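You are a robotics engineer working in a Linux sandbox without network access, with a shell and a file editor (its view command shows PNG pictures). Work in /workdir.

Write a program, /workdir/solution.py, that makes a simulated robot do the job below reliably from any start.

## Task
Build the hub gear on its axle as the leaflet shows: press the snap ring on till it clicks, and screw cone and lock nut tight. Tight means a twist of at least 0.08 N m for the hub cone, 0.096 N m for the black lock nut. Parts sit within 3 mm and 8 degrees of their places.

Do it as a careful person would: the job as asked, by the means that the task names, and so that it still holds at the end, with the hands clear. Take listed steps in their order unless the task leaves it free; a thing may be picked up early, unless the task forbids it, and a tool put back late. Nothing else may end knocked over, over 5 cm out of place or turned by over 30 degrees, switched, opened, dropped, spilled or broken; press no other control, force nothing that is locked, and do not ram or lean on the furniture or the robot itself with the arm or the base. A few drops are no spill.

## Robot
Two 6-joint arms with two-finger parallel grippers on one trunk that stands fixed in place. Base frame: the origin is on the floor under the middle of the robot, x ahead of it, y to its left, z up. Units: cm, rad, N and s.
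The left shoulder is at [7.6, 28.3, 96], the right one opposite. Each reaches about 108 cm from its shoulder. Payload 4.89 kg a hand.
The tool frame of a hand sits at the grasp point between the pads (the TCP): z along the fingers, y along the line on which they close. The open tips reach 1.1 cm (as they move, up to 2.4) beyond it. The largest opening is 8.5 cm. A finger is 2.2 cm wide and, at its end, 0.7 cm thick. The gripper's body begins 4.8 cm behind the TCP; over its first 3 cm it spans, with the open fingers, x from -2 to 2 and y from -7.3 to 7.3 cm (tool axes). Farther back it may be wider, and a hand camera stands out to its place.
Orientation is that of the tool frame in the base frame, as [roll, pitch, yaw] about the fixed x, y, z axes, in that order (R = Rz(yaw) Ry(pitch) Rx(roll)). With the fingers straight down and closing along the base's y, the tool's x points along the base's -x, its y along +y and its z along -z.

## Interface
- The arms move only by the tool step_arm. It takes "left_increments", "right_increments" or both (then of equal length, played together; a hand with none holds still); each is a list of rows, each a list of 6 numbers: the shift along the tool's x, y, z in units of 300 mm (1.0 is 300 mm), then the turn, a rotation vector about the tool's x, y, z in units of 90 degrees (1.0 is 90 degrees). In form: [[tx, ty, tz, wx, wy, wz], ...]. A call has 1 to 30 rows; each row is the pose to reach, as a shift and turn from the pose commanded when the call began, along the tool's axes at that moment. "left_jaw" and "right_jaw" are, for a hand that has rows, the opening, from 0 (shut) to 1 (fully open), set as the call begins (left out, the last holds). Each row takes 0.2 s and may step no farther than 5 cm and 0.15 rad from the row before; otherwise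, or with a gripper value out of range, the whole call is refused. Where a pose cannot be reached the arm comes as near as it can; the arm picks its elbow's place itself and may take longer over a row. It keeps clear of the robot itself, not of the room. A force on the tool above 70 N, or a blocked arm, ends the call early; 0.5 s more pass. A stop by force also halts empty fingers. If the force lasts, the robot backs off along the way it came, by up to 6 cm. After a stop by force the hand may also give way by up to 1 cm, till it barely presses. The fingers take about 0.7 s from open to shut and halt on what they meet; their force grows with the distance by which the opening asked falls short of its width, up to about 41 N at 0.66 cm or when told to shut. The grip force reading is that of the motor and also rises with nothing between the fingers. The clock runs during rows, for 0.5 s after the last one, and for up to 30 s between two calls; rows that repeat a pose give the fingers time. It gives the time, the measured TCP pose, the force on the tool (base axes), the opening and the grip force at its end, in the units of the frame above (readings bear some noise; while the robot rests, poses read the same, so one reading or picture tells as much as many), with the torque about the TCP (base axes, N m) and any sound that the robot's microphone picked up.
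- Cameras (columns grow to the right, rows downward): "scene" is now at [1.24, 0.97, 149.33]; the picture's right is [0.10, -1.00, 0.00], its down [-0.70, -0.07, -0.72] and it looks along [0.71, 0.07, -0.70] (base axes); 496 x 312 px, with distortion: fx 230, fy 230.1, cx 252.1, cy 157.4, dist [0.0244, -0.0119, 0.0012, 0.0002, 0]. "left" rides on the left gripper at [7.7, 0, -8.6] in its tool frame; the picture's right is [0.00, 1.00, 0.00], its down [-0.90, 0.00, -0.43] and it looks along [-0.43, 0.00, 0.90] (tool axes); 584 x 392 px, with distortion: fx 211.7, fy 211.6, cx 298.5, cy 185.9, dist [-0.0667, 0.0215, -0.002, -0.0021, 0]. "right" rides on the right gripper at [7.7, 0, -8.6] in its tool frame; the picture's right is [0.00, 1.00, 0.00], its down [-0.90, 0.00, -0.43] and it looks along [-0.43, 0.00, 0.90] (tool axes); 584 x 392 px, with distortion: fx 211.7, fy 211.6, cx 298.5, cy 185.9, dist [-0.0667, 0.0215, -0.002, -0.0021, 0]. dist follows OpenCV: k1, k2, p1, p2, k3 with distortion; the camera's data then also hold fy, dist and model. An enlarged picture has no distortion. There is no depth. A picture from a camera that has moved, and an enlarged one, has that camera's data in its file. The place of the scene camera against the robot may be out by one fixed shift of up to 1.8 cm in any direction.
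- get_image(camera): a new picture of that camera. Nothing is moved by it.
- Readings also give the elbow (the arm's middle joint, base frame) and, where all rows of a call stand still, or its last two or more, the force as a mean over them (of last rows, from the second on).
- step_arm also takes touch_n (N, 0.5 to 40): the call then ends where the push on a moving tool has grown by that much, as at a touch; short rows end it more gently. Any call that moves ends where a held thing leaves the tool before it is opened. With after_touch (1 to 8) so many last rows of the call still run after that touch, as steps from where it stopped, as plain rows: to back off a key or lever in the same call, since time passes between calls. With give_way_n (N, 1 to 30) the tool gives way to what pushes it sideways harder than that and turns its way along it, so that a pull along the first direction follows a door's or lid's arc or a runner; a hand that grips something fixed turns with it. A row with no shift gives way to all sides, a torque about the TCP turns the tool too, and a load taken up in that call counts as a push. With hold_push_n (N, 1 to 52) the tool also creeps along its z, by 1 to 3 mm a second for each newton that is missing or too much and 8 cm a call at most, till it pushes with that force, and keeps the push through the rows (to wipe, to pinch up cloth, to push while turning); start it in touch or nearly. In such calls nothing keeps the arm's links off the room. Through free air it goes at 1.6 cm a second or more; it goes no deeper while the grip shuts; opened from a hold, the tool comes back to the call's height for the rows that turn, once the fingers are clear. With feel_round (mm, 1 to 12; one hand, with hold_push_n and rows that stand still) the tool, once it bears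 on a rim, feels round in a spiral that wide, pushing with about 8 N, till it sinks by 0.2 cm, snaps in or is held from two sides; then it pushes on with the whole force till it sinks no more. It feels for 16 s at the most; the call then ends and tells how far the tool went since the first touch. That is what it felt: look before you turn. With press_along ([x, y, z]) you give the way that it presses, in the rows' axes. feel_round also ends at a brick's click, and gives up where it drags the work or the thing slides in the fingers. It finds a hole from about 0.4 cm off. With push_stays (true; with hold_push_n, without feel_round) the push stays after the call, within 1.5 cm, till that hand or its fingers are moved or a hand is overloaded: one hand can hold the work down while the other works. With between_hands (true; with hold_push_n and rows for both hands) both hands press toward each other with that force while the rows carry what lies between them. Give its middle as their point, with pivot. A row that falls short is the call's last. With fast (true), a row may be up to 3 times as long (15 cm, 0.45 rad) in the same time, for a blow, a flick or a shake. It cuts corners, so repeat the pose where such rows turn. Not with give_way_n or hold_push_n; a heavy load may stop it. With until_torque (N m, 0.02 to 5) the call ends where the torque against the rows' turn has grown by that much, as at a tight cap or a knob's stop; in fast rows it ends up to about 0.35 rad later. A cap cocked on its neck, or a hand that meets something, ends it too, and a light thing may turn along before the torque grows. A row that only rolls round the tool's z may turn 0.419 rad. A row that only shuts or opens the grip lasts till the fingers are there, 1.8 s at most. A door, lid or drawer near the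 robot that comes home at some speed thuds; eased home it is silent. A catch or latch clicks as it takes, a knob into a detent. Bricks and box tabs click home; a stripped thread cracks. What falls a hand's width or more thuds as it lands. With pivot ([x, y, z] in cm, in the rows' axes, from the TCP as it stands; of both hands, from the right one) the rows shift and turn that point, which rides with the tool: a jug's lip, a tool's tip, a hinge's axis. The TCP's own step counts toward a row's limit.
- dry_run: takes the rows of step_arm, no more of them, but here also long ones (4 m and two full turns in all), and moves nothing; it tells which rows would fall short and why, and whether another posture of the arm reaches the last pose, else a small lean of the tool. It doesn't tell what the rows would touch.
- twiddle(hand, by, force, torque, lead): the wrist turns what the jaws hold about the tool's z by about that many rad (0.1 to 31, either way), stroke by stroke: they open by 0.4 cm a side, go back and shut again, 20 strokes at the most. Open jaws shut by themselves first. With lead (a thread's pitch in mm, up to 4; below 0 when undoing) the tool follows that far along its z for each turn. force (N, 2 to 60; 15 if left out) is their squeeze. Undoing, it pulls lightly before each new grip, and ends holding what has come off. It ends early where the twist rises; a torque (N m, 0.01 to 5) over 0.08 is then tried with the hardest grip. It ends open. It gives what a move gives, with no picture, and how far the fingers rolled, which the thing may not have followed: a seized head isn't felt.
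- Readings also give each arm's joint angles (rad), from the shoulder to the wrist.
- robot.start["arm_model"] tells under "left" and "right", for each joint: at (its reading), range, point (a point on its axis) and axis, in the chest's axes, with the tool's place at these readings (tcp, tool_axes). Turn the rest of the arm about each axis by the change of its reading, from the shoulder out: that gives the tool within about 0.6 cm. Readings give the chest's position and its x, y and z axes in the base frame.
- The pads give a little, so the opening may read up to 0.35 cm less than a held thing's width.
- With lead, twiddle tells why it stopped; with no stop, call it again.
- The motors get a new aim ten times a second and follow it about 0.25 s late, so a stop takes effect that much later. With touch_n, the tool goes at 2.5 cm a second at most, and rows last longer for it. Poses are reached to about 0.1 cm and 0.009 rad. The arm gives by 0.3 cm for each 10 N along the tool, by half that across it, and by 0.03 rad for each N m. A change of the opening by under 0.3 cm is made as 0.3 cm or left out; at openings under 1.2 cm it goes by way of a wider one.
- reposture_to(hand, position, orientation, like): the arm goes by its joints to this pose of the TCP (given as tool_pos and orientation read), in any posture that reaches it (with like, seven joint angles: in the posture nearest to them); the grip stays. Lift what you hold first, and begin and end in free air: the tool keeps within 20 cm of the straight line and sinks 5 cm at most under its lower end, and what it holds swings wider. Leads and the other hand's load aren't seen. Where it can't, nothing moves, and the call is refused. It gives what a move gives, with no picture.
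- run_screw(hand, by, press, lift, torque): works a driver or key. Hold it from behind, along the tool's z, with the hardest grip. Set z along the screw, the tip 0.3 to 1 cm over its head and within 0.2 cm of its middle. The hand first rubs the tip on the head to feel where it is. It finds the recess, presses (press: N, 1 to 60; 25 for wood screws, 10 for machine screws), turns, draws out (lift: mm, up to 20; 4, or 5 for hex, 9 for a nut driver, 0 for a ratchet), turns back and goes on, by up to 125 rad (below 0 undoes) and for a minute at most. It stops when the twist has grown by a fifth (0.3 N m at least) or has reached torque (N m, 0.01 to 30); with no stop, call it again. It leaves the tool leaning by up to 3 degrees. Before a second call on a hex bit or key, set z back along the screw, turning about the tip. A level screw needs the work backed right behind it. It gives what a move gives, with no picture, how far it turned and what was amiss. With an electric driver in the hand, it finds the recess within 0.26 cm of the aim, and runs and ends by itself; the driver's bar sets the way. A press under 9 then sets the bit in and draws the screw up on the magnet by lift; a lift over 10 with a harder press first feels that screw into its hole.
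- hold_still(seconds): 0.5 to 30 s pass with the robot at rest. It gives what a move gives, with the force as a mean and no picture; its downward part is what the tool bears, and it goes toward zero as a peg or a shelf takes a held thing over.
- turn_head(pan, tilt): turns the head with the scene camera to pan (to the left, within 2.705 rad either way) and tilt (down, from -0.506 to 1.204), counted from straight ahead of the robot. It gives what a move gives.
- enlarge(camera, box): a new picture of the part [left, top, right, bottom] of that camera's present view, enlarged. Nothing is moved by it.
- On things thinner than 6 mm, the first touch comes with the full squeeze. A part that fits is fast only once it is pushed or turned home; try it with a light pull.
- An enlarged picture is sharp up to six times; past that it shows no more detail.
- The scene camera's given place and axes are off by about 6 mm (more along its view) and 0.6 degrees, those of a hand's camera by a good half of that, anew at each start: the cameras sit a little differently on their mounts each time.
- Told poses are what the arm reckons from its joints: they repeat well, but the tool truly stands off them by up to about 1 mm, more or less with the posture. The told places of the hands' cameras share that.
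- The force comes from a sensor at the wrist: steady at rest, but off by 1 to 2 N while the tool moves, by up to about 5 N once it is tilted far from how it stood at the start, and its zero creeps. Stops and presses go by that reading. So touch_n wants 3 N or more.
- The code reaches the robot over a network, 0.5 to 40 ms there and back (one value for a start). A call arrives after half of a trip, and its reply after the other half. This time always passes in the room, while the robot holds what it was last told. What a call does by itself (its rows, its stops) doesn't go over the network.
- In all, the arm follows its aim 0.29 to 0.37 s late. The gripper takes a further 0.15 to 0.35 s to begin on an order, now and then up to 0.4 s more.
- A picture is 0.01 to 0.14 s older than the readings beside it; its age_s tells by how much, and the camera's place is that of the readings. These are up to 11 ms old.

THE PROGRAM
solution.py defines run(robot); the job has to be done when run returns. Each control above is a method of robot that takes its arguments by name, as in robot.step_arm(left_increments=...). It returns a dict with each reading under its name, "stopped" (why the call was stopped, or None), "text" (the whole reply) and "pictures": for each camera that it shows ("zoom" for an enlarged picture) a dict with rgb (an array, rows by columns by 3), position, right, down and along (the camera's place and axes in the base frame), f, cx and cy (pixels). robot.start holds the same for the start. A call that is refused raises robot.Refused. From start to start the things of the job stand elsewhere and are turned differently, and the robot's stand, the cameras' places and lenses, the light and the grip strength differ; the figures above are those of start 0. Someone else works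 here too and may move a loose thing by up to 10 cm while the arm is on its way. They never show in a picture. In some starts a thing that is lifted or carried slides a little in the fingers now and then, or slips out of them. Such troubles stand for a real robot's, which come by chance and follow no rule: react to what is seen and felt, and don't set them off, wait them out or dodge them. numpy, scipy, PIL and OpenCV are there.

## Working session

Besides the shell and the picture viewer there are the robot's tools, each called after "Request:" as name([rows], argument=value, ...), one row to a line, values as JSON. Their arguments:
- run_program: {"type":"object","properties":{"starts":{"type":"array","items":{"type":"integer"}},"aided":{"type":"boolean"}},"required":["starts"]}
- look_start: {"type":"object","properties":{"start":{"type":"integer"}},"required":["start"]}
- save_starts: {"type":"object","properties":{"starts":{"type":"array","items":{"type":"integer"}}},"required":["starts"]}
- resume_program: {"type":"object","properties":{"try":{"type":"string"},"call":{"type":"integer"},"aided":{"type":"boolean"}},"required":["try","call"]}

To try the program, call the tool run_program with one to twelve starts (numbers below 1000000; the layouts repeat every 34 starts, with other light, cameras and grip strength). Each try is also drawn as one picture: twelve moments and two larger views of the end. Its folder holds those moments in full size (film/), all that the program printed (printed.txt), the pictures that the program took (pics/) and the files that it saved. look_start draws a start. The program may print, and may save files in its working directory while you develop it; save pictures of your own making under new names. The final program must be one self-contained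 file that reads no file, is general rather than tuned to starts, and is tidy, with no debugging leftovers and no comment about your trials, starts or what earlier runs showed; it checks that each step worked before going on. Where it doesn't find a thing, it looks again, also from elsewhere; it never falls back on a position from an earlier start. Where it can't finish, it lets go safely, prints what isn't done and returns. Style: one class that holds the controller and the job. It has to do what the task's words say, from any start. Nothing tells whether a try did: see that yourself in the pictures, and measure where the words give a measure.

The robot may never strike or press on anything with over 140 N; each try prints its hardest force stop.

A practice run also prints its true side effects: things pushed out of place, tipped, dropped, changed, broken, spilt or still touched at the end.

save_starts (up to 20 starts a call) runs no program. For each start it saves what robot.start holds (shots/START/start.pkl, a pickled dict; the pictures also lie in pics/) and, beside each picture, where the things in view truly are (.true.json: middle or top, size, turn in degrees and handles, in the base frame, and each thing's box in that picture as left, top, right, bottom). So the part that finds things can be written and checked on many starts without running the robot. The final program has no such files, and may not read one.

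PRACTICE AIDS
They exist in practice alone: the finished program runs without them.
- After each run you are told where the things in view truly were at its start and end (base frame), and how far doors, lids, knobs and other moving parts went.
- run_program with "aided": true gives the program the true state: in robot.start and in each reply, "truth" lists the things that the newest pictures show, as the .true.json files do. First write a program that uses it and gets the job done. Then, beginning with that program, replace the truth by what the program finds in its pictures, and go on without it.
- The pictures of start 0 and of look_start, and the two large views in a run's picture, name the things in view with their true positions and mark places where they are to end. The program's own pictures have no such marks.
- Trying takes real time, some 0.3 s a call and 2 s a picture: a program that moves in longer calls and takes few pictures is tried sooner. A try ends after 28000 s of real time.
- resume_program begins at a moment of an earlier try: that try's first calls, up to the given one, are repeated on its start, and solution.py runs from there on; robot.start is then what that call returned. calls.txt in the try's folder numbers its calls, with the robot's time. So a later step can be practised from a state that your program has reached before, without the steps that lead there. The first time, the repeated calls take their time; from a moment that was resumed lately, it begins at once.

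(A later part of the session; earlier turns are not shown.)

```bash
cd /workdir; cat src/a_geom.py src/b_shapes.py src/c_kit.py
```

```text
"""Builds the hub gear on its axle, part by part, in the order of the leaflet.

Lengths are in cm, angles in rad. A pose is a 4 x 4 matrix. The frame of a part has its origin
in the middle of its underside and z along its bore.
"""
from contextlib import suppress
from functools import cache
from itertools import combinations, product
from types import SimpleNamespace as Record

import cv2
import numpy as np
from scipy.optimize import least_squares
from scipy.spatial import cKDTree
from scipy.spatial.transform import Rotation

UP = np.array([0.0, 0.0, 1.0])
HANDS = ("left", "right")
WIDE = (8, 8, 8, 5, 5, 3, 3, 2, 2, 1.5, 1.5)


# ---------------------------------------------------------------- poses

def unit(v):
    v = np.asarray(v, float)
    return v / np.maximum(np.linalg.norm(v, axis=-1, keepdims=True), 1e-9)


def wrap(angle, period=2 * np.pi):
    return (angle + period / 2) % period - period / 2


def pose(shift=(0, 0, 0), turn=(0, 0, 0)):
    T = np.eye(4)
    T[:3, :3] = cv2.Rodrigues(np.asarray(turn, float))[0]
    T[:3, 3] = shift
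    return T


def inverse(T):
    out = np.eye(4)
    out[:3, :3] = T[:3, :3].T
    out[:3, 3] = -T[:3, 3] @ T[:3, :3]
    return out


def apply(T, points):
    return np.asarray(points, float) @ T[:3, :3].T + T[:3, 3]


def shifted(T, by):
    return pose(by) @ T


def placed(T, position):
    return shifted(T, np.asarray(position, float) - T[:3, 3])


def turn_of(T):
    return Rotation.from_matrix(T[:3, :3]).as_rotvec()


def blend(a, b, share):
    step = inverse(a) @ b
    return a @ pose(share * step[:3, 3], share * turn_of(step))


def apart(a, b):
    """How far two poses differ; a turn counts by its way at a radius of 8."""
    step = inverse(a) @ b
    return np.linalg.norm(np.r_[step[:3, 3], 8 * turn_of(step)])


def yaw_of(T):
    return np.arctan2(T[1, 0] - T[0, 1], T[0, 0] + T[1, 1])


def lean_of(T):
    return np.arccos(np.clip(T[2, 2], -1, 1))


def upright(T):
    return pose(T[:3, 3], UP * yaw_of(T))


def around(radius, angles):
    return np.column_stack([radius * np.cos(angles), radius * np.sin(angles)])


# ---------------------------------------------------------------- shapes of the parts

def path(corners, closed=True, spacing=0.1):
    """Points and tangents along straight edges, kept off the corners."""
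    corners = np.asarray(corners, float)
    ends = np.roll(corners, -1, 0) if closed else corners[1:]
    rows = []
    for a, b in zip(corners, ends):
        count = max(1, int(np.linalg.norm(b - a) / spacing))
        rows += [[*(a + (b - a) * (i + 0.7) / (count + 0.4)), *unit(b - a)] for i in range(count)]
    return np.array(rows)


def circle(radius, z, centre=(0, 0), gap=0.0):
    """Points and tangents along a level circle; a gap of that half angle faces -y."""
    count = int(min(14 + 24 * radius, 56))
    a = gap - np.pi / 2 + (np.arange(count) + 0.5) * 2 * (np.pi - gap) / count
    return np.column_stack([around(radius, a) + centre, np.full(count, z),
                            -np.sin(a), np.cos(a), np.zeros(count)])


def circles(*pairs):
    return [circle(radius, z) for radius, z in pairs]


def level(outline, z):
    return np.column_stack([outline, np.full(len(outline), z)])


def teeth(count, root, tip, foot, crest, phase=0.0):
    """Outline of a toothed wheel; foot and crest are a tooth's half widths as parts of the pitch."""
    steps = np.arange(count)[:, None] + [-foot, -crest, crest, foot]
    return around(np.tile([root, tip, tip, root], count), phase + steps.ravel() * 2 * np.pi / count)


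def hexagon(flats, z0, z1):
    outline = around(flats / np.sqrt(3), np.arange(6) * np.pi / 3)
    posts = [path([[*p, z0], [*p, z1]], False) for p in outline]
    return np.vstack([path(level(outline, z0)), path(level(outline, z1)), *posts])


def tube(inner, outer, z0, z1, centre=(0, 0), smooth=True):
    """A solid that hides what is behind it; a smooth one also shows its two side lines."""
    return [inner, outer, z0, z1, *centre, smooth]


def shape(tubes, edges, fold=0, wire=0.0, side_on=None):
    """fold is the number of like turns about the bore, 0 for a part that is round.
    With wire, the edges are the middle line of a wire of that radius.
    side_on is the shape that stands in for this one where it is seen from the side."""
    tubes = np.array(tubes, float)
    return Record(tubes=tubes, edges=np.vstack(edges), fold=fold, wire=wire, side_on=side_on, hull=hull_points(tubes),
                  radius=(tubes[:, 1] + np.hypot(*tubes[:, 4:6].T)).max(), height=tubes[:, 3].max())


def turned(rings, tubes=(), edges=(), fold=0):
    """A shape of stacked, chamfered rings (inner, outer, z0, z1), with further tubes and edges."""
    pairs = []
    for inner, outer, z0, z1 in rings:
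        pairs += [(outer - 0.04, z1), (outer, z1 - 0.04), (outer - 0.01, z0 + 0.02),
                  (inner + 0.07, z1), (inner, z1 - 0.07), (inner + 0.02, z0 + 0.04)]
    return shape([*(tube(*ring) for ring in rings), *tubes], [*circles(*pairs), *edges], fold)


def hidden(tubes, points, eye):
    """Which points the tubes hide from the eye, all in the tubes' frame."""
    skin = 0.04
    ray = (eye - points)[:, None]
    rise = np.where(np.abs(ray[..., 2]) < 1e-6, 1e-6, ray[..., 2])
    low = (tubes[:, 2] + skin - points[:, 2:]) / rise
    high = (tubes[:, 3] - skin - points[:, 2:]) / rise
    t0, t1 = np.maximum(np.minimum(low, high), 0), np.minimum(np.maximum(low, high), 1)
    start = points[:, None, :2] - tubes[:, 4:6]
    a, b, c = (ray[..., :2] ** 2).sum(-1) + 1e-9, (start * ray[..., :2]).sum(-1), (start ** 2).sum(-1)
    nearest, first, last = (a * t * t + 2 * b * t + c for t in (np.clip(-b / a, t0, t1), t0, t1))
    return ((t0 < t1) & (tubes[:, 0] < tubes[:, 1]) & (nearest < (tubes[:, 1] - skin) ** 2)
            & (np.maximum(first, last) > (tubes[:, 0] + skin) ** 2)).any(1)


def seen_edges(form, eye):
    """The points and tangents of a shape that show as edges from the eye (in the shape's frame)."""
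    if form.side_on and abs(unit(eye)[2]) < 0.55:
        form = form.side_on
    rows = [form.edges]
    if form.wire:
        across = unit(np.cross(eye - form.edges[:, :3], form.edges[:, 3:]))
        rows = [form.edges + np.pad(side * form.wire * across, ((0, 0), (0, 3))) for side in (-1, 1)]
    for _, radius, z0, z1, x, y, smooth in form.tubes:
        distance = np.hypot(eye[0] - x, eye[1] - y)
        count = min(25, int((z1 - z0) * distance / np.linalg.norm(eye - [x, y, z1]) / (0.06 + 0.05 * radius)))
        if smooth and count and distance > 1.3 * radius:
            heights = z0 + (np.arange(count) + 0.5) * (z1 - z0) / count
            sides = np.arctan2(eye[1] - y, eye[0] - x) + np.arccos(radius / distance) * np.array([-1, 1])
            rows += [[[x + dx, y + dy, z, 0, 0, 1] for z in heights] for dx, dy in around(radius, sides)]
    rows = np.vstack(rows)
    end_on = np.abs((unit(eye - rows[:, :3]) * rows[:, 3:]).sum(1)) > 0.96
    return rows[~end_on & ~hidden(form.tubes, rows[:, :3], eye)]


def joined(members):
    """One shape from upright (shape, pose) pairs."""
    tubes, edges = [], []
    for form, T in members:
        moved = form.tubes.copy()
        moved[:, 2:4] += T[2, 3]
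        moved[:, 4:6] = apply(T, level(moved[:, 4:6], 0))[:, :2]
        tubes += list(moved)
        edges.append(np.hstack([apply(T, form.edges[:, :3]), form.edges[:, 3:] @ T[:3, :3].T]))
    return shape(tubes, edges)


def hull_points(tubes):
    """Points on the walls and tops of tubes."""
    points = []
    for inner, outer, z0, z1, x, y, _ in tubes:
        rings = [(outer, z) for z in np.linspace(z0, z1, int((z1 - z0) / 0.4) + 2)]
        rings += [(r, z1) for r in np.arange(outer - 0.6, inner - 0.01, -0.6)]
        for radius, z in rings:
            angles = np.linspace(0, 2 * np.pi, int(10 + 11 * radius), endpoint=False)
            points.append(level(around(radius, angles) + [x, y], z))
    return np.vstack(points)


# ---------------------------------------------------------------- the kit
# The board's frame has its origin on the board under the axle, x toward the leaflet.

BENCH_HEIGHT = 74.0
BOARD_THICKNESS = 1.2
BENCH_AREA = (-16.3, 24.0, -48.0, 34.0)
BOARD_AREA = (-13.74, 7.68, -32.42, 31.62)
OTHER_BOARD_AREA = (-12.8, 6.3, -85.0, -36.36)
FOOT_AREA = (-4.0, 4.0, -4.0, 4.0)
FOOT_HEIGHT = 2.2
AXLE_TOP = 12.9
AXLE_RADIUS = 0.49
BORE = 0.53
PITCH = 0.1
TWIST = {"hub cone": 0.08, "lock nut": 0.096}
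TRIES = 10
PINS = around(1.57, np.pi / 4 + np.arange(4) * np.pi / 2)


def rectangle(x0, x1, y0, y1):
    return np.array([[x0, y0], [x1, y0], [x1, y1], [x0, y1]])


def on_leaflet(points):
    """Points given as (way up the leaning leaflet, y), in the board's frame."""
    up, y = np.transpose(points)
    return np.column_stack([8.25 + 0.485 * up, y, 0.875 * up - 1.0])


def gear_shape(bore):
    wheel = teeth(16, 0.7, 0.878, 0.3, 0.13)
    return shape([tube(bore, 0.78, 0, 1, smooth=False)],
                 [path(level(wheel, 1.0), spacing=0.08), path(level(wheel, 0.0), spacing=0.3), circle(bore, 1.0)], 16)


def clutch_shape():
    arm = level([[0.86, 0.25], [1.5, 0.25], [1.5, -0.25], [0.86, -0.25]], 0.45)
    arms = [path(apply(pose(turn=[0, 0, k * np.pi / 2]), arm), False, 0.06) for k in range(4)]
    ends = [tube(0, 0.3, 0.05, 0.45, c, False) for c in around(1.2, np.arange(4) * np.pi / 2)]
    return turned([(BORE, 0.85, 0, 0.9)], ends, arms, 4)


def spring_shape():
    turns = np.linspace(0, 5.5, 176)
    line = level(around(0.65, 2 * np.pi * turns), np.interp(turns, [0.6, 4.9], [0.09, 1.31]))
    coils = np.hstack([line, unit(np.gradient(line, axis=0))])
    return shape([tube(0.55, 0.71, 0.25, 1.1), tube(0.7, 0.7, 0, 1.4, smooth=False)], [coils[:30], coils[-36:]], 1,
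                 wire=0.065, side_on=shape([tube(0, 0.6, 0.1, 1.3, smooth=False)], [coils], 1, wire=0.062))


def sprocket_shape():
    top, bottom = (path(level(teeth(16, 2.905, 3.61, 0.36, 0.05), z), spacing=0.2) for z in (0.29, 0.01))
    return turned([(1.74, 2.2, 0.3, 0.9)], [tube(1.74, 3.45, 0, 0.3, smooth=False)],
                  [top, bottom[np.hypot(*bottom[:, :2].T) < 3.4], circle(1.76, 0.01)], 16)


def snap_ring_shape():
    ends = [path(level(np.outer([1.74, 2.24], end), 0.4), False, 0.04) for end in around(1, np.radians([-98, -82]))]
    return shape([tube(1.73, 2.24, 0, 0.4)],
                 ends + [circle(r, z, gap=0.16) for r, z in ((2.24, 0.4), (1.73, 0.4), (2.24, 0.0))], 1)


def cage_shape():
    balls = around(2.09, np.pi / 2 + np.arange(18) * np.pi / 9)
    return shape([tube(1.8, 2.37, 0.15, 0.35, smooth=False)],
                 circles((2.37, 0.31), (1.81, 0.29)) + [circle(0.25, 0.36, c)[::3] for c in balls], 18)


AXLE = shape([tube(0, AXLE_RADIUS, 4.1, AXLE_TOP - 2.9), tube(0, AXLE_RADIUS, AXLE_TOP - 2.9, AXLE_TOP - 0.2),
              tube(0, 0.44, AXLE_TOP - 0.3, AXLE_TOP, smooth=False)],
             3 * circles((0.395, AXLE_TOP)) + circles((0.48, AXLE_TOP - 0.2)))
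STAND = shape([*AXLE.tubes, tube(0, 1.5, FOOT_HEIGHT, 4.2, smooth=False)],
              [AXLE.edges, path(level(rectangle(*FOOT_AREA), FOOT_HEIGHT), spacing=0.3)])
LEAFLET = shape([tube(0, 0, 0, 0)], [path(on_leaflet([[3, -21], [30, -21], [30, 21], [3, 21]]), False, 0.8)])


def part(name, form, home, peg, width, low, seat, guide="axle", catch=0.0, flats=0, spot=(0, 0), reversible=False):
    """A part waits at home on its peg (radius, height). It is gripped at this width, with the fingertips
    at height low, and across flats if it has that many. It goes to height seat over spot, lined up by
    its guide; from catch above the seat on, it has to pass other parts."""
    shoulder = max(z1 for _, outer, _, z1, x, y, _ in form.tubes if outer + np.hypot(x, y) > width / 2 - 0.1)
    return Record(name=name, form=form, home=pose(home), peg=peg, width=width, low=low, shoulder=shoulder, flats=flats,
                  seat=pose([*spot, seat]), guide=guide, catch=catch, reversible=reversible)


PARTS = [
    part("planet carrier",
         turned([(BORE, 2.0, 0, 0.75), (BORE, 2.85, 0.75, 1.05)], [tube(0, 0.25, 1.05, 2.72, c) for c in PINS],
                [circle(r, z, c) for c in PINS for r, z in ((0.17, 2.75), (0.25, 2.67), (0.25, 1.05))], 4),
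         (3.5, 10.8, 0), (0.47, 1.0), 5.7, 0.45, 4.2),
    part("sun gear", gear_shape(BORE), (4.2, 17.1, 0.4), (0.65, 1.1), 1.52, 0.35, 5.27, reversible=True),
    *[part(f"planet gear {k + 1}", gear_shape(0.28), (-10.21, 8.12 + 5 * k, 0.4), (0.5, 1.1), 1.52, 0.5, 5.27,
           "planet carrier", 1.68, spot=PINS[k], reversible=True) for k in range(4)],
    part("carrier plate",
         turned([(BORE, 2.225, 0, 0.3), (BORE, 0.85, 0.3, 0.9)], edges=2 * [circle(0.3, z, c) for c in PINS for z in (0, 0.3)], fold=4),
         (-3.815, 10.1, 0.8), (1.3, 1.45), 4.4, -0.25, 6.28, "planet carrier", 0.67),
    part("gear ring", turned([(2.42, 2.85, 0, 2.2)]),
         (2.82, 26.11, 0), (2.3, 1.0), 5.7, 0.9, 5.27, "carrier plate", 1.0),
    part("clutch", clutch_shape(), (-3.21, 17.41, 0.6), (0.7, 1.25), 3.0, -0.05, 7.19, flats=4),
    part("clutch spring", spring_shape(), (-4.9, 23.35, 0.2), (0.65, 1.2), 1.42, 0.5, 8.1, reversible=True),
    part("spring collar", turned([(BORE, 0.8, 0, 0.4)]), (-7.5, 28.42, 0.8), (0.7, 1.1), 1.56, -0.1, 9.5,
         reversible=True),
    part("ball ring", turned([(1.7, 2.36, 0, 0.4), (1.7, 2.9, 0.4, 0.82), (2.4, 2.9, 0.82, 1.35)]),
         (3.17, -10.41, 0), (1.65, 0.9), 5.8, 0.55, 7.12, "gear ring", 0.38),
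    part("ball cage", cage_shape(), (3.45, -19.21, 0.8), (2.05, 1.2), 4.7, -0.1, 7.98, "ball ring", 0.4,
         reversible=True),
    part("driver",
         shape([tube(0.9, 1.7, 0, 0.4), tube(0.9, 2.5, 0.4, 0.7), tube(0.9, 1.7, 0.7, 1.87),
                tube(1.14, 1.69, 1.87, 2.25, smooth=False)],
               circles((2.5, 0.67), (2.5, 0.42), (1.7, 2.15), (1.6, 2.25), (1.16, 2.25), (0.9, 1.87), (1.7, 0.72),
                       (1.69, 0.02), (0.92, 0.04))),
         (3.16, -27.57, 0), (0.85, 0.9), 3.4, 1.05, 8.1, catch=1.8),
    part("hub sprocket", sprocket_shape(), (-7.03, -11.59, 0.5), (2.2, 1.15), 4.4, 0.42, 8.82, "driver", 1.53),
    part("snap ring", snap_ring_shape(), (-5.23, -20.89, 0.8), (2.0, 1.15), 4.48, -0.1, 9.85, "driver", 0.5,
         reversible=True),
    part("hub cone",
         shape([tube(0.52, 0.75, 0.1, 0.5, smooth=False), tube(0.52, 0.9, 0.25, 0.6, smooth=False),
                tube(0.52, 1.25, 0.5, 0.69, smooth=False), tube(0.52, 0.8, 0.6, 1.4, smooth=False),
                tube(0.65, 0.75, 0, 0.2, smooth=False)],
               [hexagon(1.59, 0.69, 1.38),
                *circles((1.21, 0.66), (1.25, 0.56), (1.04, 0.5), (0.75, 0), (0.526, 0.14), *2 * [(0.545, 1.36)])], 6),
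         (-4.33, -28.6, 0.2), (0.7, 1.2), 1.6, 0.8, 9.95, flats=6),
    part("lock washer", turned([(BORE, 1.0, 0, 0.2)]), (-11.45, -22.89, 0.9), (0.75, 1.1), 1.98, -0.32, 11.35,
         reversible=True),
    part("lock nut",
         shape([tube(0.47, 0.8, 0, 0.8, smooth=False)], [hexagon(1.6, 0.02, 0.78), circle(0.54, 0.79)], 6),
         (-10.45, -28.58, 0.5), (0.7, 1.2), 1.6, 0.15, 11.55, flats=6, reversible=True),
]
PART = {p.name: p for p in PARTS}

LOOSE = ("planet carrier", "gear ring", "ball ring", "driver", "hub cone", "clutch spring")
LANDMARKS = [p for p in PARTS if p.name not in LOOSE]

PEGGED = joined([(p.form, p.home) for p in LANDMARKS])
BOARD = shape([tube(0, AXLE_RADIUS, 0, 1, smooth=False)],
              [path(level(rectangle(*BOARD_AREA), 0), spacing=1.8), path(level(rectangle(-4, 4, -4, 4), 2.2), spacing=1),
               path([[-4, -4, 0], [-4, 4, 0]], False, 0.8), path(on_leaflet([[30, -15], [30, 15]]), False, 2),
               *[circle(p.form.radius, p.home[2, 3] + 0.3, p.home[:2, 3])[::6] for p in LANDMARKS if p.form.radius > 2]])
```

```bash
cd /workdir; cat src/d_vision.py src/e_hand.py
```

```text
# ---------------------------------------------------------------- pictures

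def find_edges(rgb, blur=1.0):
    """Sub-pixel edge points of a picture and the angles of their normals."""
    image = cv2.GaussianBlur(np.sqrt(rgb.astype(np.float32) + 10), (0, 0), blur)
    gx, gy = (cv2.Scharr(image, cv2.CV_32F, *order) / 32 for order in ((1, 0), (0, 1)))
    xx, yy, xy = (gx * gx).sum(2), (gy * gy).sum(2), (gx * gy).sum(2)
    angle = 0.5 * np.arctan2(2 * xy, xx - yy)
    strength = np.sqrt(np.hypot(xx - yy, 2 * xy))
    v, u = np.indices(strength.shape, dtype=np.float32)
    du, dv = np.cos(angle), np.sin(angle)
    far_back, back, on, far_on = (
        cv2.remap(strength, u + k * du, v + k * dv, cv2.INTER_LINEAR, borderMode=cv2.BORDER_REPLICATE)
        for k in (-3, -1, 1, 3))
    grain = max(1.4 * np.percentile(strength, 30), 0.02)
    ridge = (strength > back) & (strength >= on) & (strength > 2.0 * grain + np.minimum(far_back, far_on))
    _, labels, stats, _ = cv2.connectedComponentsWithStats(ridge.astype(np.uint8))
    ridge &= (stats[labels, cv2.CC_STAT_AREA] >= 8) | (strength > 7 * grain)
    step = 0.5 * (back - on)[ridge] / (back + on - 2 * strength)[ridge]
    return np.column_stack([u[ridge] + step * du[ridge], v[ridge] + step * dv[ridge]]), angle[ridge]


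def make_view(picture, fix, offset):
    """A picture without distortion, with its edges and its camera's told and corrected pose."""
    rgb = np.ascontiguousarray(picture["rgb"], np.uint8)
    f, cx, cy = picture["f"], picture["cx"], picture["cy"]
    if picture.get("dist") is not None:
        lens = np.array([[f, 0, cx], [0, picture.get("fy", f), cy], [0, 0, 1]])
        ideal = np.array([[f, 0, cx], [0, f, cy], [0, 0, 1]])
        maps = cv2.initUndistortRectifyMap(lens, np.array(picture["dist"], float), None, ideal,
                                           rgb.shape[1::-1], cv2.CV_32FC1)
        rgb = cv2.remap(rgb, *maps, cv2.INTER_CUBIC, borderMode=cv2.BORDER_REPLICATE)
    told = shifted(told_camera(picture), offset)
    points, angles = find_edges(rgb)
    return Record(rgb=rgb, f=f, centre=np.array([cx, cy]) - 0.5, size=np.array(rgb.shape[1::-1]), told=told,
                  camera=told @ fix, points=points, angles=angles, blind=np.zeros(rgb.shape[:2], np.uint8),
                  screens=[], trees={}, maps={})


def told_camera(picture):
    axes = np.column_stack([picture["right"], picture["down"], picture["along"]])
    return pose(picture["position"], Rotation.from_matrix(axes).as_rotvec())


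def pixels(view, points):
    """Where points given in the camera's frame lie in the picture."""
    return view.f * points[..., :2] / np.maximum(points[..., 2:], 0.3) + view.centre


def project(view, points):
    return pixels(view, apply(inverse(view.camera), points))


def on_plane(view, uv, z):
    """The points at height z that lie at these pixels."""
    flat = (np.asarray(uv, float) - view.centre) / view.f
    rays = flat @ view.camera[:3, :2].T + view.camera[:3, 2]
    return view.camera[:3, 3] + rays * (z - view.camera[2, 3]) / np.minimum(rays[..., 2:], -1e-3)


def in_sight(view, uv):
    inside = ((uv > 3) & (uv < view.size - 4)).all(-1)
    u, v = np.clip(np.rint(uv), 0, view.size - 1).astype(int).T
    return inside & (view.blind[v, u] == 0)


def outline(view, form, relative):
    """The edges of a shape at a pose in the camera's frame: points, pixels and their normals' angles."""
    rows = seen_edges(form, inverse(relative)[:3, 3])
    points = apply(relative, rows[:, :3])
    uv = pixels(view, points)
    keep = in_sight(view, uv)
    for other, T in view.screens:
        into = inverse(T) @ view.camera
        keep &= ~hidden(other.tubes, apply(into, points), into[:3, 3])
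    rows, uv = rows[keep], uv[keep]
    along = pixels(view, apply(relative, rows[:, :3] + 0.01 * rows[:, 3:])) - uv
    return rows[:, :3], uv, np.arctan2(along[:, 0], -along[:, 1])


def nearest_edges(view, uv, angles, reach):
    """For each pixel the nearest edge point that runs the same way, and whether one lies within reach."""
    def keyed(where, angle):
        return np.column_stack([where, around(1.3 * reach, 2 * angle)])

    if not len(uv) or not len(view.points):
        return uv, np.zeros(len(uv), bool)
    if reach not in view.trees:
        view.trees[reach] = cKDTree(keyed(view.points, view.angles))
    distance, index = view.trees[reach].query(keyed(uv, angles), distance_upper_bound=reach)
    found = np.isfinite(distance)
    return view.points[np.where(found, index, 0)], found


def edge_maps(view, cell):
    """Per direction, a coarse picture of how near an edge of that direction is."""
    if cell not in view.maps:
        width, height = view.size // cell + 2
        u, v = np.clip(np.rint(view.points / cell), 0, None).astype(int).T
        maps = []
        for k in range(12):
            mine = np.abs(wrap(view.angles - k * np.pi / 12, np.pi)) < 0.3
            free = np.ones((height, width), np.uint8)
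            free[v[mine], u[mine]] = 0
            near = np.exp(-0.4 * np.minimum(cv2.distanceTransform(free, cv2.DIST_L2, 3), 9) ** 2)
            maps.append(near - 0.7 * cv2.blur(near, (13, 13)))
        view.maps[cell] = np.array(maps)
    return view.maps[cell]


def all_round(angles, counts):
    """The sum of counts for edges at these angles, lessened as they run one way: a straight line counts nothing."""
    return np.sqrt(np.abs(counts.sum(-1) ** 2 - np.abs(counts @ np.exp(2j * angles)) ** 2))


def slide(view, form, T, span, cell=2, count=1):
    """Slides a shape's outline up to span pixels over a picture; gives the best (score, pose) pairs."""
    _, uv, angles = outline(view, form, inverse(view.camera) @ T)
    if len(uv) < 10:
        return []
    chosen = np.linspace(0, len(uv) - 1, min(len(uv), 120)).astype(int)
    maps, n = edge_maps(view, cell), int(span / cell) + 1
    sums = np.zeros((12, 2 * n + 1, 2 * n + 1), np.float32)
    directions = np.rint(angles[chosen] * 12 / np.pi).astype(int) % 12
    for (u, v), k in zip(np.rint(uv[chosen] / cell).astype(int).tolist(), directions.tolist()):
        patch = maps[k, max(v - n, 0):v + n + 1, max(u - n, 0):u + n + 1]
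        top, left = max(n - v, 0), max(n - u, 0)
        sums[k, top:top + patch.shape[0], left:left + patch.shape[1]] += patch
    total = all_round(np.arange(12) * np.pi / 12, np.maximum(sums, 0).transpose(1, 2, 0))
    middle = apply(T, [0, 0, form.height / 2])
    found = []
    for _ in range(count):
        v, u = np.unravel_index(total.argmax(), total.shape)
        there = on_plane(view, project(view, middle) + cell * np.array([u - n, v - n]), middle[2])
        found.append((total[v, u] / len(chosen), shifted(T, there - middle)))
        total[max(v - 2, 0):v + 3, max(u - 2, 0):u + 3] = -np.inf
    return found


def fit(sightings, slack, reaches=(5, 5, 3, 3, 2, 2, 1.5, 1.5)):
    """Finds the numbers x that lay outlines on edges.

    sightings(x) lists (view, shape, pose in the camera's frame); slack is how far each x may well be from 0.
    """
    slack = np.asarray(slack, float)
    x, free = np.zeros(len(slack)), np.flatnonzero(slack)
    for reach in reaches:
        nudged = [sightings(x + 1e-4 * np.eye(len(x))[i]) for i in free]
        normal, pull = np.diag(slack[free] ** -2.0), -x[free] / slack[free] ** 2
        for k, (view, form, relative) in enumerate(sightings(x)):
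            points, uv, angles = outline(view, form, relative)
            edge, found = nearest_edges(view, uv, angles, reach)
            points, uv, across = points[found], uv[found], around(1, angles[found])
            miss = ((edge[found] - uv) * across).sum(1)
            slope = np.column_stack([((pixels(view, apply(other[k][2], points)) - uv) * across).sum(1) / 1e-4
                                     for other in nudged])
            weight = 0.3 / (1 + (miss / (0.35 * reach)) ** 2) / reach
            normal += slope.T @ (slope * weight[:, None])
            pull += slope.T @ (miss * weight)
        x[free] += np.linalg.solve(normal, pull)
    return x


def match(sightings):
    """The share of the outlines that lies on edges; it is less where hardly any of them show."""
    matched = shown = whole = 0.0
    for view, form, relative in sightings:
        _, uv, angles = outline(view, form, relative)
        matched += all_round(angles, nearest_edges(view, uv, angles, 1.5)[1])
        shown += all_round(angles, np.ones(len(angles)))
        whole += len(seen_edges(form, inverse(relative)[:3, 3]))
    return matched / max(shown, 0.3 * whole, 20)


def ranked(found):
    return sorted(found, key=lambda pair: -pair[0])


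def best(found):
    return ranked(found)[0]


def nudge(T, x, height=0.0):
    """A pose shifted by x[:3] and turned by x[3:] about the point at this height on its own z."""
    middle = apply(T, [0, 0, height])
    return pose(middle + x[:3], x[3:6]) @ shifted(T, -middle)


def settle(views, form, T, slack, **options):
    """Refines a part's pose in some views; gives (match, pose)."""
    def sightings(x):
        return [(view, form, inverse(view.camera) @ nudge(T, x, form.height / 2)) for view in views]

    x = fit(sightings, slack, **options)
    return match(sightings(x)), nudge(T, x, form.height / 2)


def kept_in_range(view, form, T, guess):
    """One view tells the distance of a small part poorly: moves its pose along the ray toward the guess."""
    middle = apply(T, UP * form.height / 2)
    ray = unit(middle - view.camera[:3, 3])
    weights, trust = ray / np.square([0.08, 0.08, 0.12]), (form.radius / (0.14 + 3 * form.wire)) ** 2
    return shifted(T, ray * (weights @ (apply(guess, UP * form.height / 2) - middle)) / (weights @ ray + trust))


def locate(views, form, guess, slack, span=0.4):
    """Finds a shape within span of a guessed pose; gives (match, pose)."""
    scale = views[0].f / apply(inverse(views[0].camera), guess[:3, 3])[2]
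    cell = int(np.clip(scale / 22, 2, 5))
    starts = [guess] + [T for _, T in slide(views[0], form, guess, span * scale, cell, count=2)]
    reaches = (2.5 * cell, 2.5 * cell, 1.5 * cell, 1.5 * cell, cell, cell, 2, 1.5)
    return best(settle(views, form, T, slack, reaches=reaches) for T in starts)


# ---------------------------------------------------------------- the hand and its surroundings

PAD = 1.1
OPEN = 8.5
SMALL_LEANS = np.radians([0, 2, 4, 7, 10, 14, 19, 25])
CORNERS = np.array([[x, y, z] for x in (-1, 1) for y in (-1, 1) for z in (-1, 1)], float)


def other(hand):
    return HANDS[1 - HANDS.index(hand)]


def tip_reach(opening):
    """How far the fingertips stand beyond the TCP."""
    return np.sqrt(5.75 ** 2 - (opening / 2 - 0.57) ** 2) - 3.32


def facing(heading, lean=0.0):
    """The hand pointing down, its fingers leaning toward heading; at heading 0 the camera is on the -x side."""
    return pose(turn=[0, 0, heading]) @ pose(turn=[0, np.pi - lean, 0])


def block(x0, x1, y0, y1, z0, z1):
    return pose([(x0 + x1) / 2, (y0 + y1) / 2, (z0 + z1) / 2]), np.abs([x1 - x0, y1 - y0, z1 - z0]) / 2


def finger_blocks(opening):
    """The fingers and their links as boxes (pose, half sizes) in the tool frame."""
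    y, tip = opening / 2, tip_reach(opening)
    blocks = []
    for s in (-1, 1):
        root, end = np.array([0, s * 1.32, -7.76]), np.array([0, s * (y + 0.75), tip - 4.45])
        link = pose((root + end) / 2, [np.arctan2(root[1] - end[1], end[2] - root[2]), 0, 0])
        blocks += [block(-PAD, PAD, s * y, s * (y + 0.75), tip - 3.75, tip),
                   block(-0.8, 0.8, s * (y + 0.7), s * (y + 1.4), tip - 3.75, tip - 1.2),
                   block(-1.4, 1.4, s * (y + 0.2), s * (y + 2.2), tip - 5.2, tip - 3.7),
                   block(-1.4, 1.4, s * (y + 1.5), s * (y + 3.2), tip - 8.0, tip - 4.4),
                   block(-1.4, 1.4, s * 2.5, s * max(y + 3.3, 5.2), -10.0, tip - 7.5),
                   (link, np.array([1.95, 0.6, 3.4]))]
    return blocks + [block(-2.0, 2.0, -3.8, 3.8, -8.5, -6.2), block(-2.0, 2.0, -1.5, 1.5, -6.2, -4.8)]


HAND_BLOCKS = [block(-3.8, 3.8, -4.0, 4.0, -30.0, -8.3), block(-5.9, -3.0, -2.6, 2.6, -12.5, -7.7),
               block(6.1, 9.9, -2.6, 2.6, -12.0, -7.6), block(3.5, 6.5, -1.5, 1.5, -13.0, -9.7)]


def packed(blocks):
    """Boxes as arrays for quick distance checks."""
    return Record(into=np.array([inverse(T) for T, _ in blocks]), half=np.array([half for _, half in blocks]),
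                  corners=np.vstack([apply(T, CORNERS * half) for T, half in blocks]))


def gap_to(boxes, points):
    """The smallest distance between boxes and points; below 0 where they overlap."""
    if not len(points):
        return np.inf
    beyond = np.abs(boxes.into[:, :3, :3] @ points.T + boxes.into[:, :3, 3:]) - boxes.half[..., None]
    return beyond.max(1).min()


def within(points, area, margin=0.0):
    x, y = points[..., 0], points[..., 1]
    return (x > area[0] - margin) & (x < area[1] + margin) & (y > area[2] - margin) & (y < area[3] + margin)


def ground(points, margin=0.0):
    """The height of bench, board or the stand's foot under points, in the board's frame."""
    raised = within(points, BOARD_AREA, margin) | within(points, OTHER_BOARD_AREA, margin)
    return np.where(raised, FOOT_HEIGHT * within(points, FOOT_AREA, margin), -BOARD_THICKNESS)


def grid(x0, x1, y0, y1, step):
    x, y = np.meshgrid(np.linspace(x0, x1, int((x1 - x0) / step) + 2), np.linspace(y0, y1, int((y1 - y0) / step) + 2))
    return np.column_stack([x.ravel(), y.ravel()])


def easel_points(y0, y1):
    """Points on a leaning leaflet and the two sides of its prop."""
    x, z = grid(9, 26, -1, 25, 1.5).T
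    sides = [np.column_stack([x, np.full(len(x), y), z])[x > 8.8 + 0.55 * z] for y in (y0, y1)]
    return np.vstack([on_leaflet(grid(0, 31.5, y0, y1, 1.2)) - [0.2, 0, 0], *sides])


PEG_POINTS = hull_points([tube(0, p.peg[0], 0, p.peg[1], p.home[:2, 3]) for p in PARTS])
EDGE_POINTS = np.vstack([path(level(rectangle(*area), 0), spacing=0.35)[:, :3]
                         for area in (BOARD_AREA, OTHER_BOARD_AREA)])
FOOT_POINTS = np.vstack([level(grid(*FOOT_AREA, 0.7), z) for z in np.linspace(0, FOOT_HEIGHT, 3)])
CLAMP_POINTS = hull_points([tube(0, 1.5, 2.2, 3.5), tube(0, 1.1, 3.5, 4.2), tube(0, 0.8, 2.2, 3.5, (2, 0))])
LEAFLET_POINTS = easel_points(-21.6, 21.6)
OTHER_LEAFLET_POINTS = easel_points(-66.0, -36.5)
OTHER_KIT_POINTS = np.vstack([level(grid(-12, 6, -60, -39.5, 1.5), z) for z in (0, 2.5)])


def cover(mask, view, points):
    """Marks in a mask what a convex thing with these points covers of a view."""
    uv = np.clip(project(view, points), -2e4, 2e4)
    cv2.fillConvexPoly(mask, cv2.convexHull(uv.astype(np.int32)), 1)


def blind_fingers(view, tool, opening):
    """Marks where the hand's own fingers cover a picture."""
    view.blind[:] = 0
    view.hand = tool, opening
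    for T, half in finger_blocks(opening):
        cover(view.blind, view, apply(tool @ T, CORNERS * (half + 0.04)))


# ---------------------------------------------------------------- finding loose parts

CELL = 0.15
CELLS = np.dstack(np.meshgrid(np.arange(BENCH_AREA[0] - 3, BENCH_AREA[1], CELL),
                              np.arange(BENCH_AREA[2], BENCH_AREA[3] + 3, CELL), indexing="ij"))


def unlike_wood(views, board, known):
    """A map over CELLS: 1 where the tint is not that of board or bench, 0 where it is, nan where nothing shows.

    known lists the points of things that are left out."""
    floor = ground(CELLS)
    points = apply(board, np.dstack([CELLS, floor + 0.5]))
    total, weight = np.zeros(floor.shape), np.zeros(floor.shape)
    for view in views:
        mask = view.blind.copy()
        for thing in known:
            cover(mask, view, thing)
        u, v = np.moveaxis(project(view, points).astype(np.float32), 2, 0)
        seen = cv2.remap(1 - cv2.dilate(mask, np.ones((9, 9), np.uint8)), u, v, cv2.INTER_NEAREST) > 0
        seen &= within(CELLS, BENCH_AREA, -0.3)
        logs = np.log(cv2.GaussianBlur(view.rgb.astype(np.float32), (0, 0), 2) + 4)
        tint = cv2.remap(logs - logs.mean(2, keepdims=True), u, v, cv2.INTER_LINEAR)
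        kinds = [seen & (floor == height) for height in np.unique(floor)]
        woods = [np.median(tint[kind], axis=0) for kind in kinds if kind.sum() > 300]
        if woods:
            odd = np.min([np.linalg.norm(tint[seen] - wood, axis=1) for wood in woods], axis=0)
            steep = unit(view.camera[:3, 3] - points[seen])[:, 2] ** 8
            total[seen] += steep * np.clip(odd / 0.08 - 0.6, 0, 1)
            weight[seen] += steep
    return total / np.where(weight > 0, weight, np.nan)


def spots_in(chart, radius, count):
    """Where on such a map a thing of this radius may lie, the likeliest first."""
    def mean_within(inner, outer):
        n = int(outer / CELL)
        distance = CELL * np.hypot(*np.mgrid[-n:n + 1, -n:n + 1])
        kernel = ((distance >= inner) & (distance <= outer)).astype(float)
        shown = cv2.filter2D(np.isfinite(chart).astype(float), -1, kernel)
        return cv2.filter2D(np.nan_to_num(chart), -1, kernel) / np.maximum(shown, 0.7 * kernel.sum())

    score, spots = mean_within(0.4 * radius, radius + 0.1) - 0.6 * mean_within(radius + 0.4, radius + 1.2), []
    while len(spots) < count and score.max() > 0.12:
        spots.append(CELLS[np.unravel_index(score.argmax(), score.shape)])
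        score[np.linalg.norm(CELLS - spots[-1], axis=2) < 1.6 * radius + 0.4] = 0
    return spots


def set_down(form, T):
    """A pose in the board's frame, raised or lowered till the part rests on board or bench."""
    points = apply(T, form.hull)
    return shifted(T, UP * (ground(points, -0.15) - points[:, 2]).max())


def spins(form, count):
    """So many turns about the bore, evenly spread over those in which a shape looks different."""
    return [pose(turn=UP * 2 * np.pi * k / count / form.fold) for k in range(count)] if form.fold else [np.eye(4)]


def flipped(form, T):
    return T @ pose(UP * form.height, [0, np.pi, 0])


def attitudes(form):
    """Ways in which a part may be turned, coarsely."""
    for tilt, count in ((0, 1), (18, 8), (38, 12), (62, 12), (90, 16), (120, 12), (142, 8), (162, 8), (180, 1)):
        for x, y in around(np.radians(tilt), np.arange(count) * 2 * np.pi / count):
            for spin in spins(form, {1: 4, 4: 5, 6: 3}.get(form.fold, 2)):
                yield pose(turn=[x, y, 0]) @ pose([0, 0, -form.height / 2]) @ spin


def at_depth(views, form, T, cell, rises):
    """Moves a pose along the first view's ray, by that one of the rises which suits the other views best."""
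    ray = views[0].camera[:3, 3] - apply(T, UP * form.height / 2)
    shifts, total = np.outer(rises, ray / ray[2]), -1e-3 * np.abs(rises)
    for view in views[1:]:
        points, _, angles = outline(view, form, inverse(view.camera) @ T)
        maps = edge_maps(view, cell)
        uv = np.rint(project(view, apply(T, points) + shifts[:, None]) / cell).astype(int)
        u, v = np.moveaxis(np.clip(uv, 0, np.array(maps.shape[:0:-1]) - 1), 2, 0)
        total += all_round(angles, np.maximum(maps[np.rint(angles * 12 / np.pi).astype(int) % 12, v, u], 0))
    return shifted(T, shifts[total.argmax()])


def recognise(views, board, form, spot, span=1.3):
    """Tries a shape in all attitudes at a spot on the board, also on top of other things; gives (match, pose)."""
    def worth(found):
        shown = sum(len(outline(view, form, inverse(view.camera) @ found[1])[0]) for view in views)
        return (found[0] - 0.02 * lean_of(found[1])) * shown ** 0.35

    def refine(T, rises):
        T = at_depth(views, form, settle(views[:1], form, T, slack, reaches=(3 * cell, 2 * cell, cell))[1], cell, rises)
        return settle(views, form, T, slack, reaches=(4 * cell, 3 * cell, *WIDE))

    point = apply(board, [*spot, ground(spot) + 0.6])
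    rim = point + level(around(form.radius, np.arange(12) * np.pi / 6), 0)
    shares = [(in_sight(view, project(view, rim)).mean() * unit(view.camera[:3, 3] - point)[2], view) for view in views]
    views = [view for share, view in ranked(shares)[:4] if share > 0.4]
    if not views:
        return 0.0, pose(point)
    eye = views[0].camera[:3, 3]
    scale = views[0].f / apply(inverse(views[0].camera), point)[2]
    cell, hits, slack = int(np.clip(scale / 12, 2, 6)), [], [1, 1, 0.4, 0.3, 0.3, 0.3]
    for turn in attitudes(form):
        for score, T in slide(views[0], form, board @ set_down(form, shifted(turn, [*spot, 0])), span * scale, cell):
            ray = eye - apply(T, UP * form.height / 2)
            rise = (board @ set_down(form, inverse(board) @ T) - T)[2, 3]
            hits.append((score - 0.02 * lean_of(T), shifted(T, ray * rise / ray[2])))
    if not hits:
        return 0.0, pose(point)
    starts = [hit for low, high, count in ((0, 4, 5), (0.1, 0.8, 3), (0, 0.1, 2), (2.7, 4, 1))
              for hit in ranked(hit for hit in hits if low <= lean_of(hit[1]) < high)[:count]]
    fits = [refine(T, np.arange(-1.2, 3.0, 0.1)) for _, T in starts]
    T = max(fits, key=worth)[1]
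    fits += [refine(side @ spin, np.arange(-0.8, 0.8, 0.1))
             for side in (T, flipped(form, T)) for spin in spins(form, 6 if form.fold > 1 or form.wire else 30)]
    if form.wire and best(fits)[0] < 0.44:
        middle = apply(inverse(board) @ T, UP * form.height / 2)
        for (x, y), spin in product(around(np.pi / 2, np.arange(12) * np.pi / 12), spins(form, 5)):
            T = pose([*middle[:2], ground(middle) + form.radius], [x, y, 0]) @ pose(-UP * form.height / 2) @ spin
            fits.append(settle(views, form, board @ T, slack, reaches=WIDE))
        for _ in range(2):
            T = max(fits, key=worth)[1]
            fits += [settle(views, form, shifted(T, [x, y, 0]) @ spin, slack, reaches=(12, *WIDE))
                     for (x, y), spin in product(around(0.17, np.arange(5) * 0.4 * np.pi), spins(form, 7))]
    score, T = max(fits, key=worth)
    level_poses = [upright(T) if T[2, 2] > 0 else flipped(form, upright(flipped(form, T))), hits[0][1]]
    standing = best(settle(views, form, start, [1, 1, 0.1, 0, 0, 0.3], reaches=(4 * cell, *WIDE))
                    for T in level_poses for start in (T, board @ set_down(form, inverse(board) @ T)))
    return standing if form.wire and abs(T[2, 2]) > 0.9 else max((standing, (score - 0.04, T)), key=worth)


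# ---------------------------------------------------------------- grips

def fitting_grips(part):
    """Ways to hold a part across its y so that it can go on the axle: (cost, width, the tool in the part's frame)."""
    fingers = packed(finger_blocks(part.width + 0.2))
    heights = [z for z in part.low + np.array([0, 0.12, 0.25, 0.5]) if z <= max(part.low, part.shoulder - 0.36)]
    for lean in np.radians([0, 5, -5, 10, -10, 16, -16, 23, -23, 30, -30, 37, -37, 45, -45, -55]):
        corner = np.sign(lean) * PAD
        usual = corner * min(abs(lean) / 0.7, 0.7)
        offsets = ((0, usual), (0.3, usual - 0.35), (0.5, usual + 0.35), (3, -0.3 * corner))
        for (extra, offset), z in product(offsets, heights + [0.02] * (part.low < 0)):
            grip = pose(UP * z) @ facing(0, lean) @ pose([-offset, 0, -tip_reach(part.width)])
            if abs(offset) < 0.85 and gap_to(fingers, apply(inverse(grip), part.form.hull)) > 0.02:
                yield extra + 3 * abs(lean) + 12 * max(lean - 0.15, 0) + 3 * (z - part.low), part.width, grip


def grips_across(part, width, frame):
    """Ways to hold a part from any side at a width that lies along the y of a frame."""
    fingers = packed(finger_blocks(width + 0.2))
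    for lean, offset, depth in product(np.radians(np.arange(-180, 180, 15)), (0, 0.75, -0.75), (0.45, 0.2)):
        grip = frame @ facing(0, lean) @ pose([-offset, 0, depth - tip_reach(width)])
        if gap_to(fingers, apply(inverse(grip), part.form.hull)) > 0.02:
            yield 5 * abs(lean + 0.2) + abs(offset) - 3 * depth, width, grip


def rough_grips(part):
    """Ways to hold a part only to set it down elsewhere: from outside, by two pins, by its wall or by its faces."""
    form, grips = part.form, []
    inner, outer, z0, z1 = max(form.tubes, key=lambda ring: (ring[1], ring[3]))[:4]
    holds = [(0, part.width, pose(UP * (max(part.low, 0) + part.shoulder) / 2), part.flats),
             (1.5, 2 * outer, pose(UP * (z0 + z1) / 2), 0)]
    if part.name == "planet carrier":
        holds.append((3, 2 * np.hypot(*PINS[0]) + 0.5, pose(UP * (form.height - 0.8), UP * np.pi / 4), 4))
    if inner > 1.6:
        inside = np.sqrt(inner ** 2 - PAD ** 2)
        holds.append((8, outer - inside, pose([0, (outer + inside) / 2, (z0 + z1) / 2]), 0))
    if form.wire:
        holds.append((8, form.height, pose(UP * form.height / 2, [np.pi / 2, 0, 0]), 0))
    for extra, width, frame, count in holds:
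        grips += all_turns([(cost + extra, *way) for cost, *way in grips_across(part, width, frame)], count)
    return grips


def all_turns(grips, count):
    """These grips in so many turns about the bore; all round for a count of 0."""
    turns = [pose(turn=UP * angle) for angle in np.linspace(0, 2 * np.pi, count or 24, endpoint=False)]
    return [(cost, width, turn @ grip) for cost, width, grip in grips for turn in turns]
```

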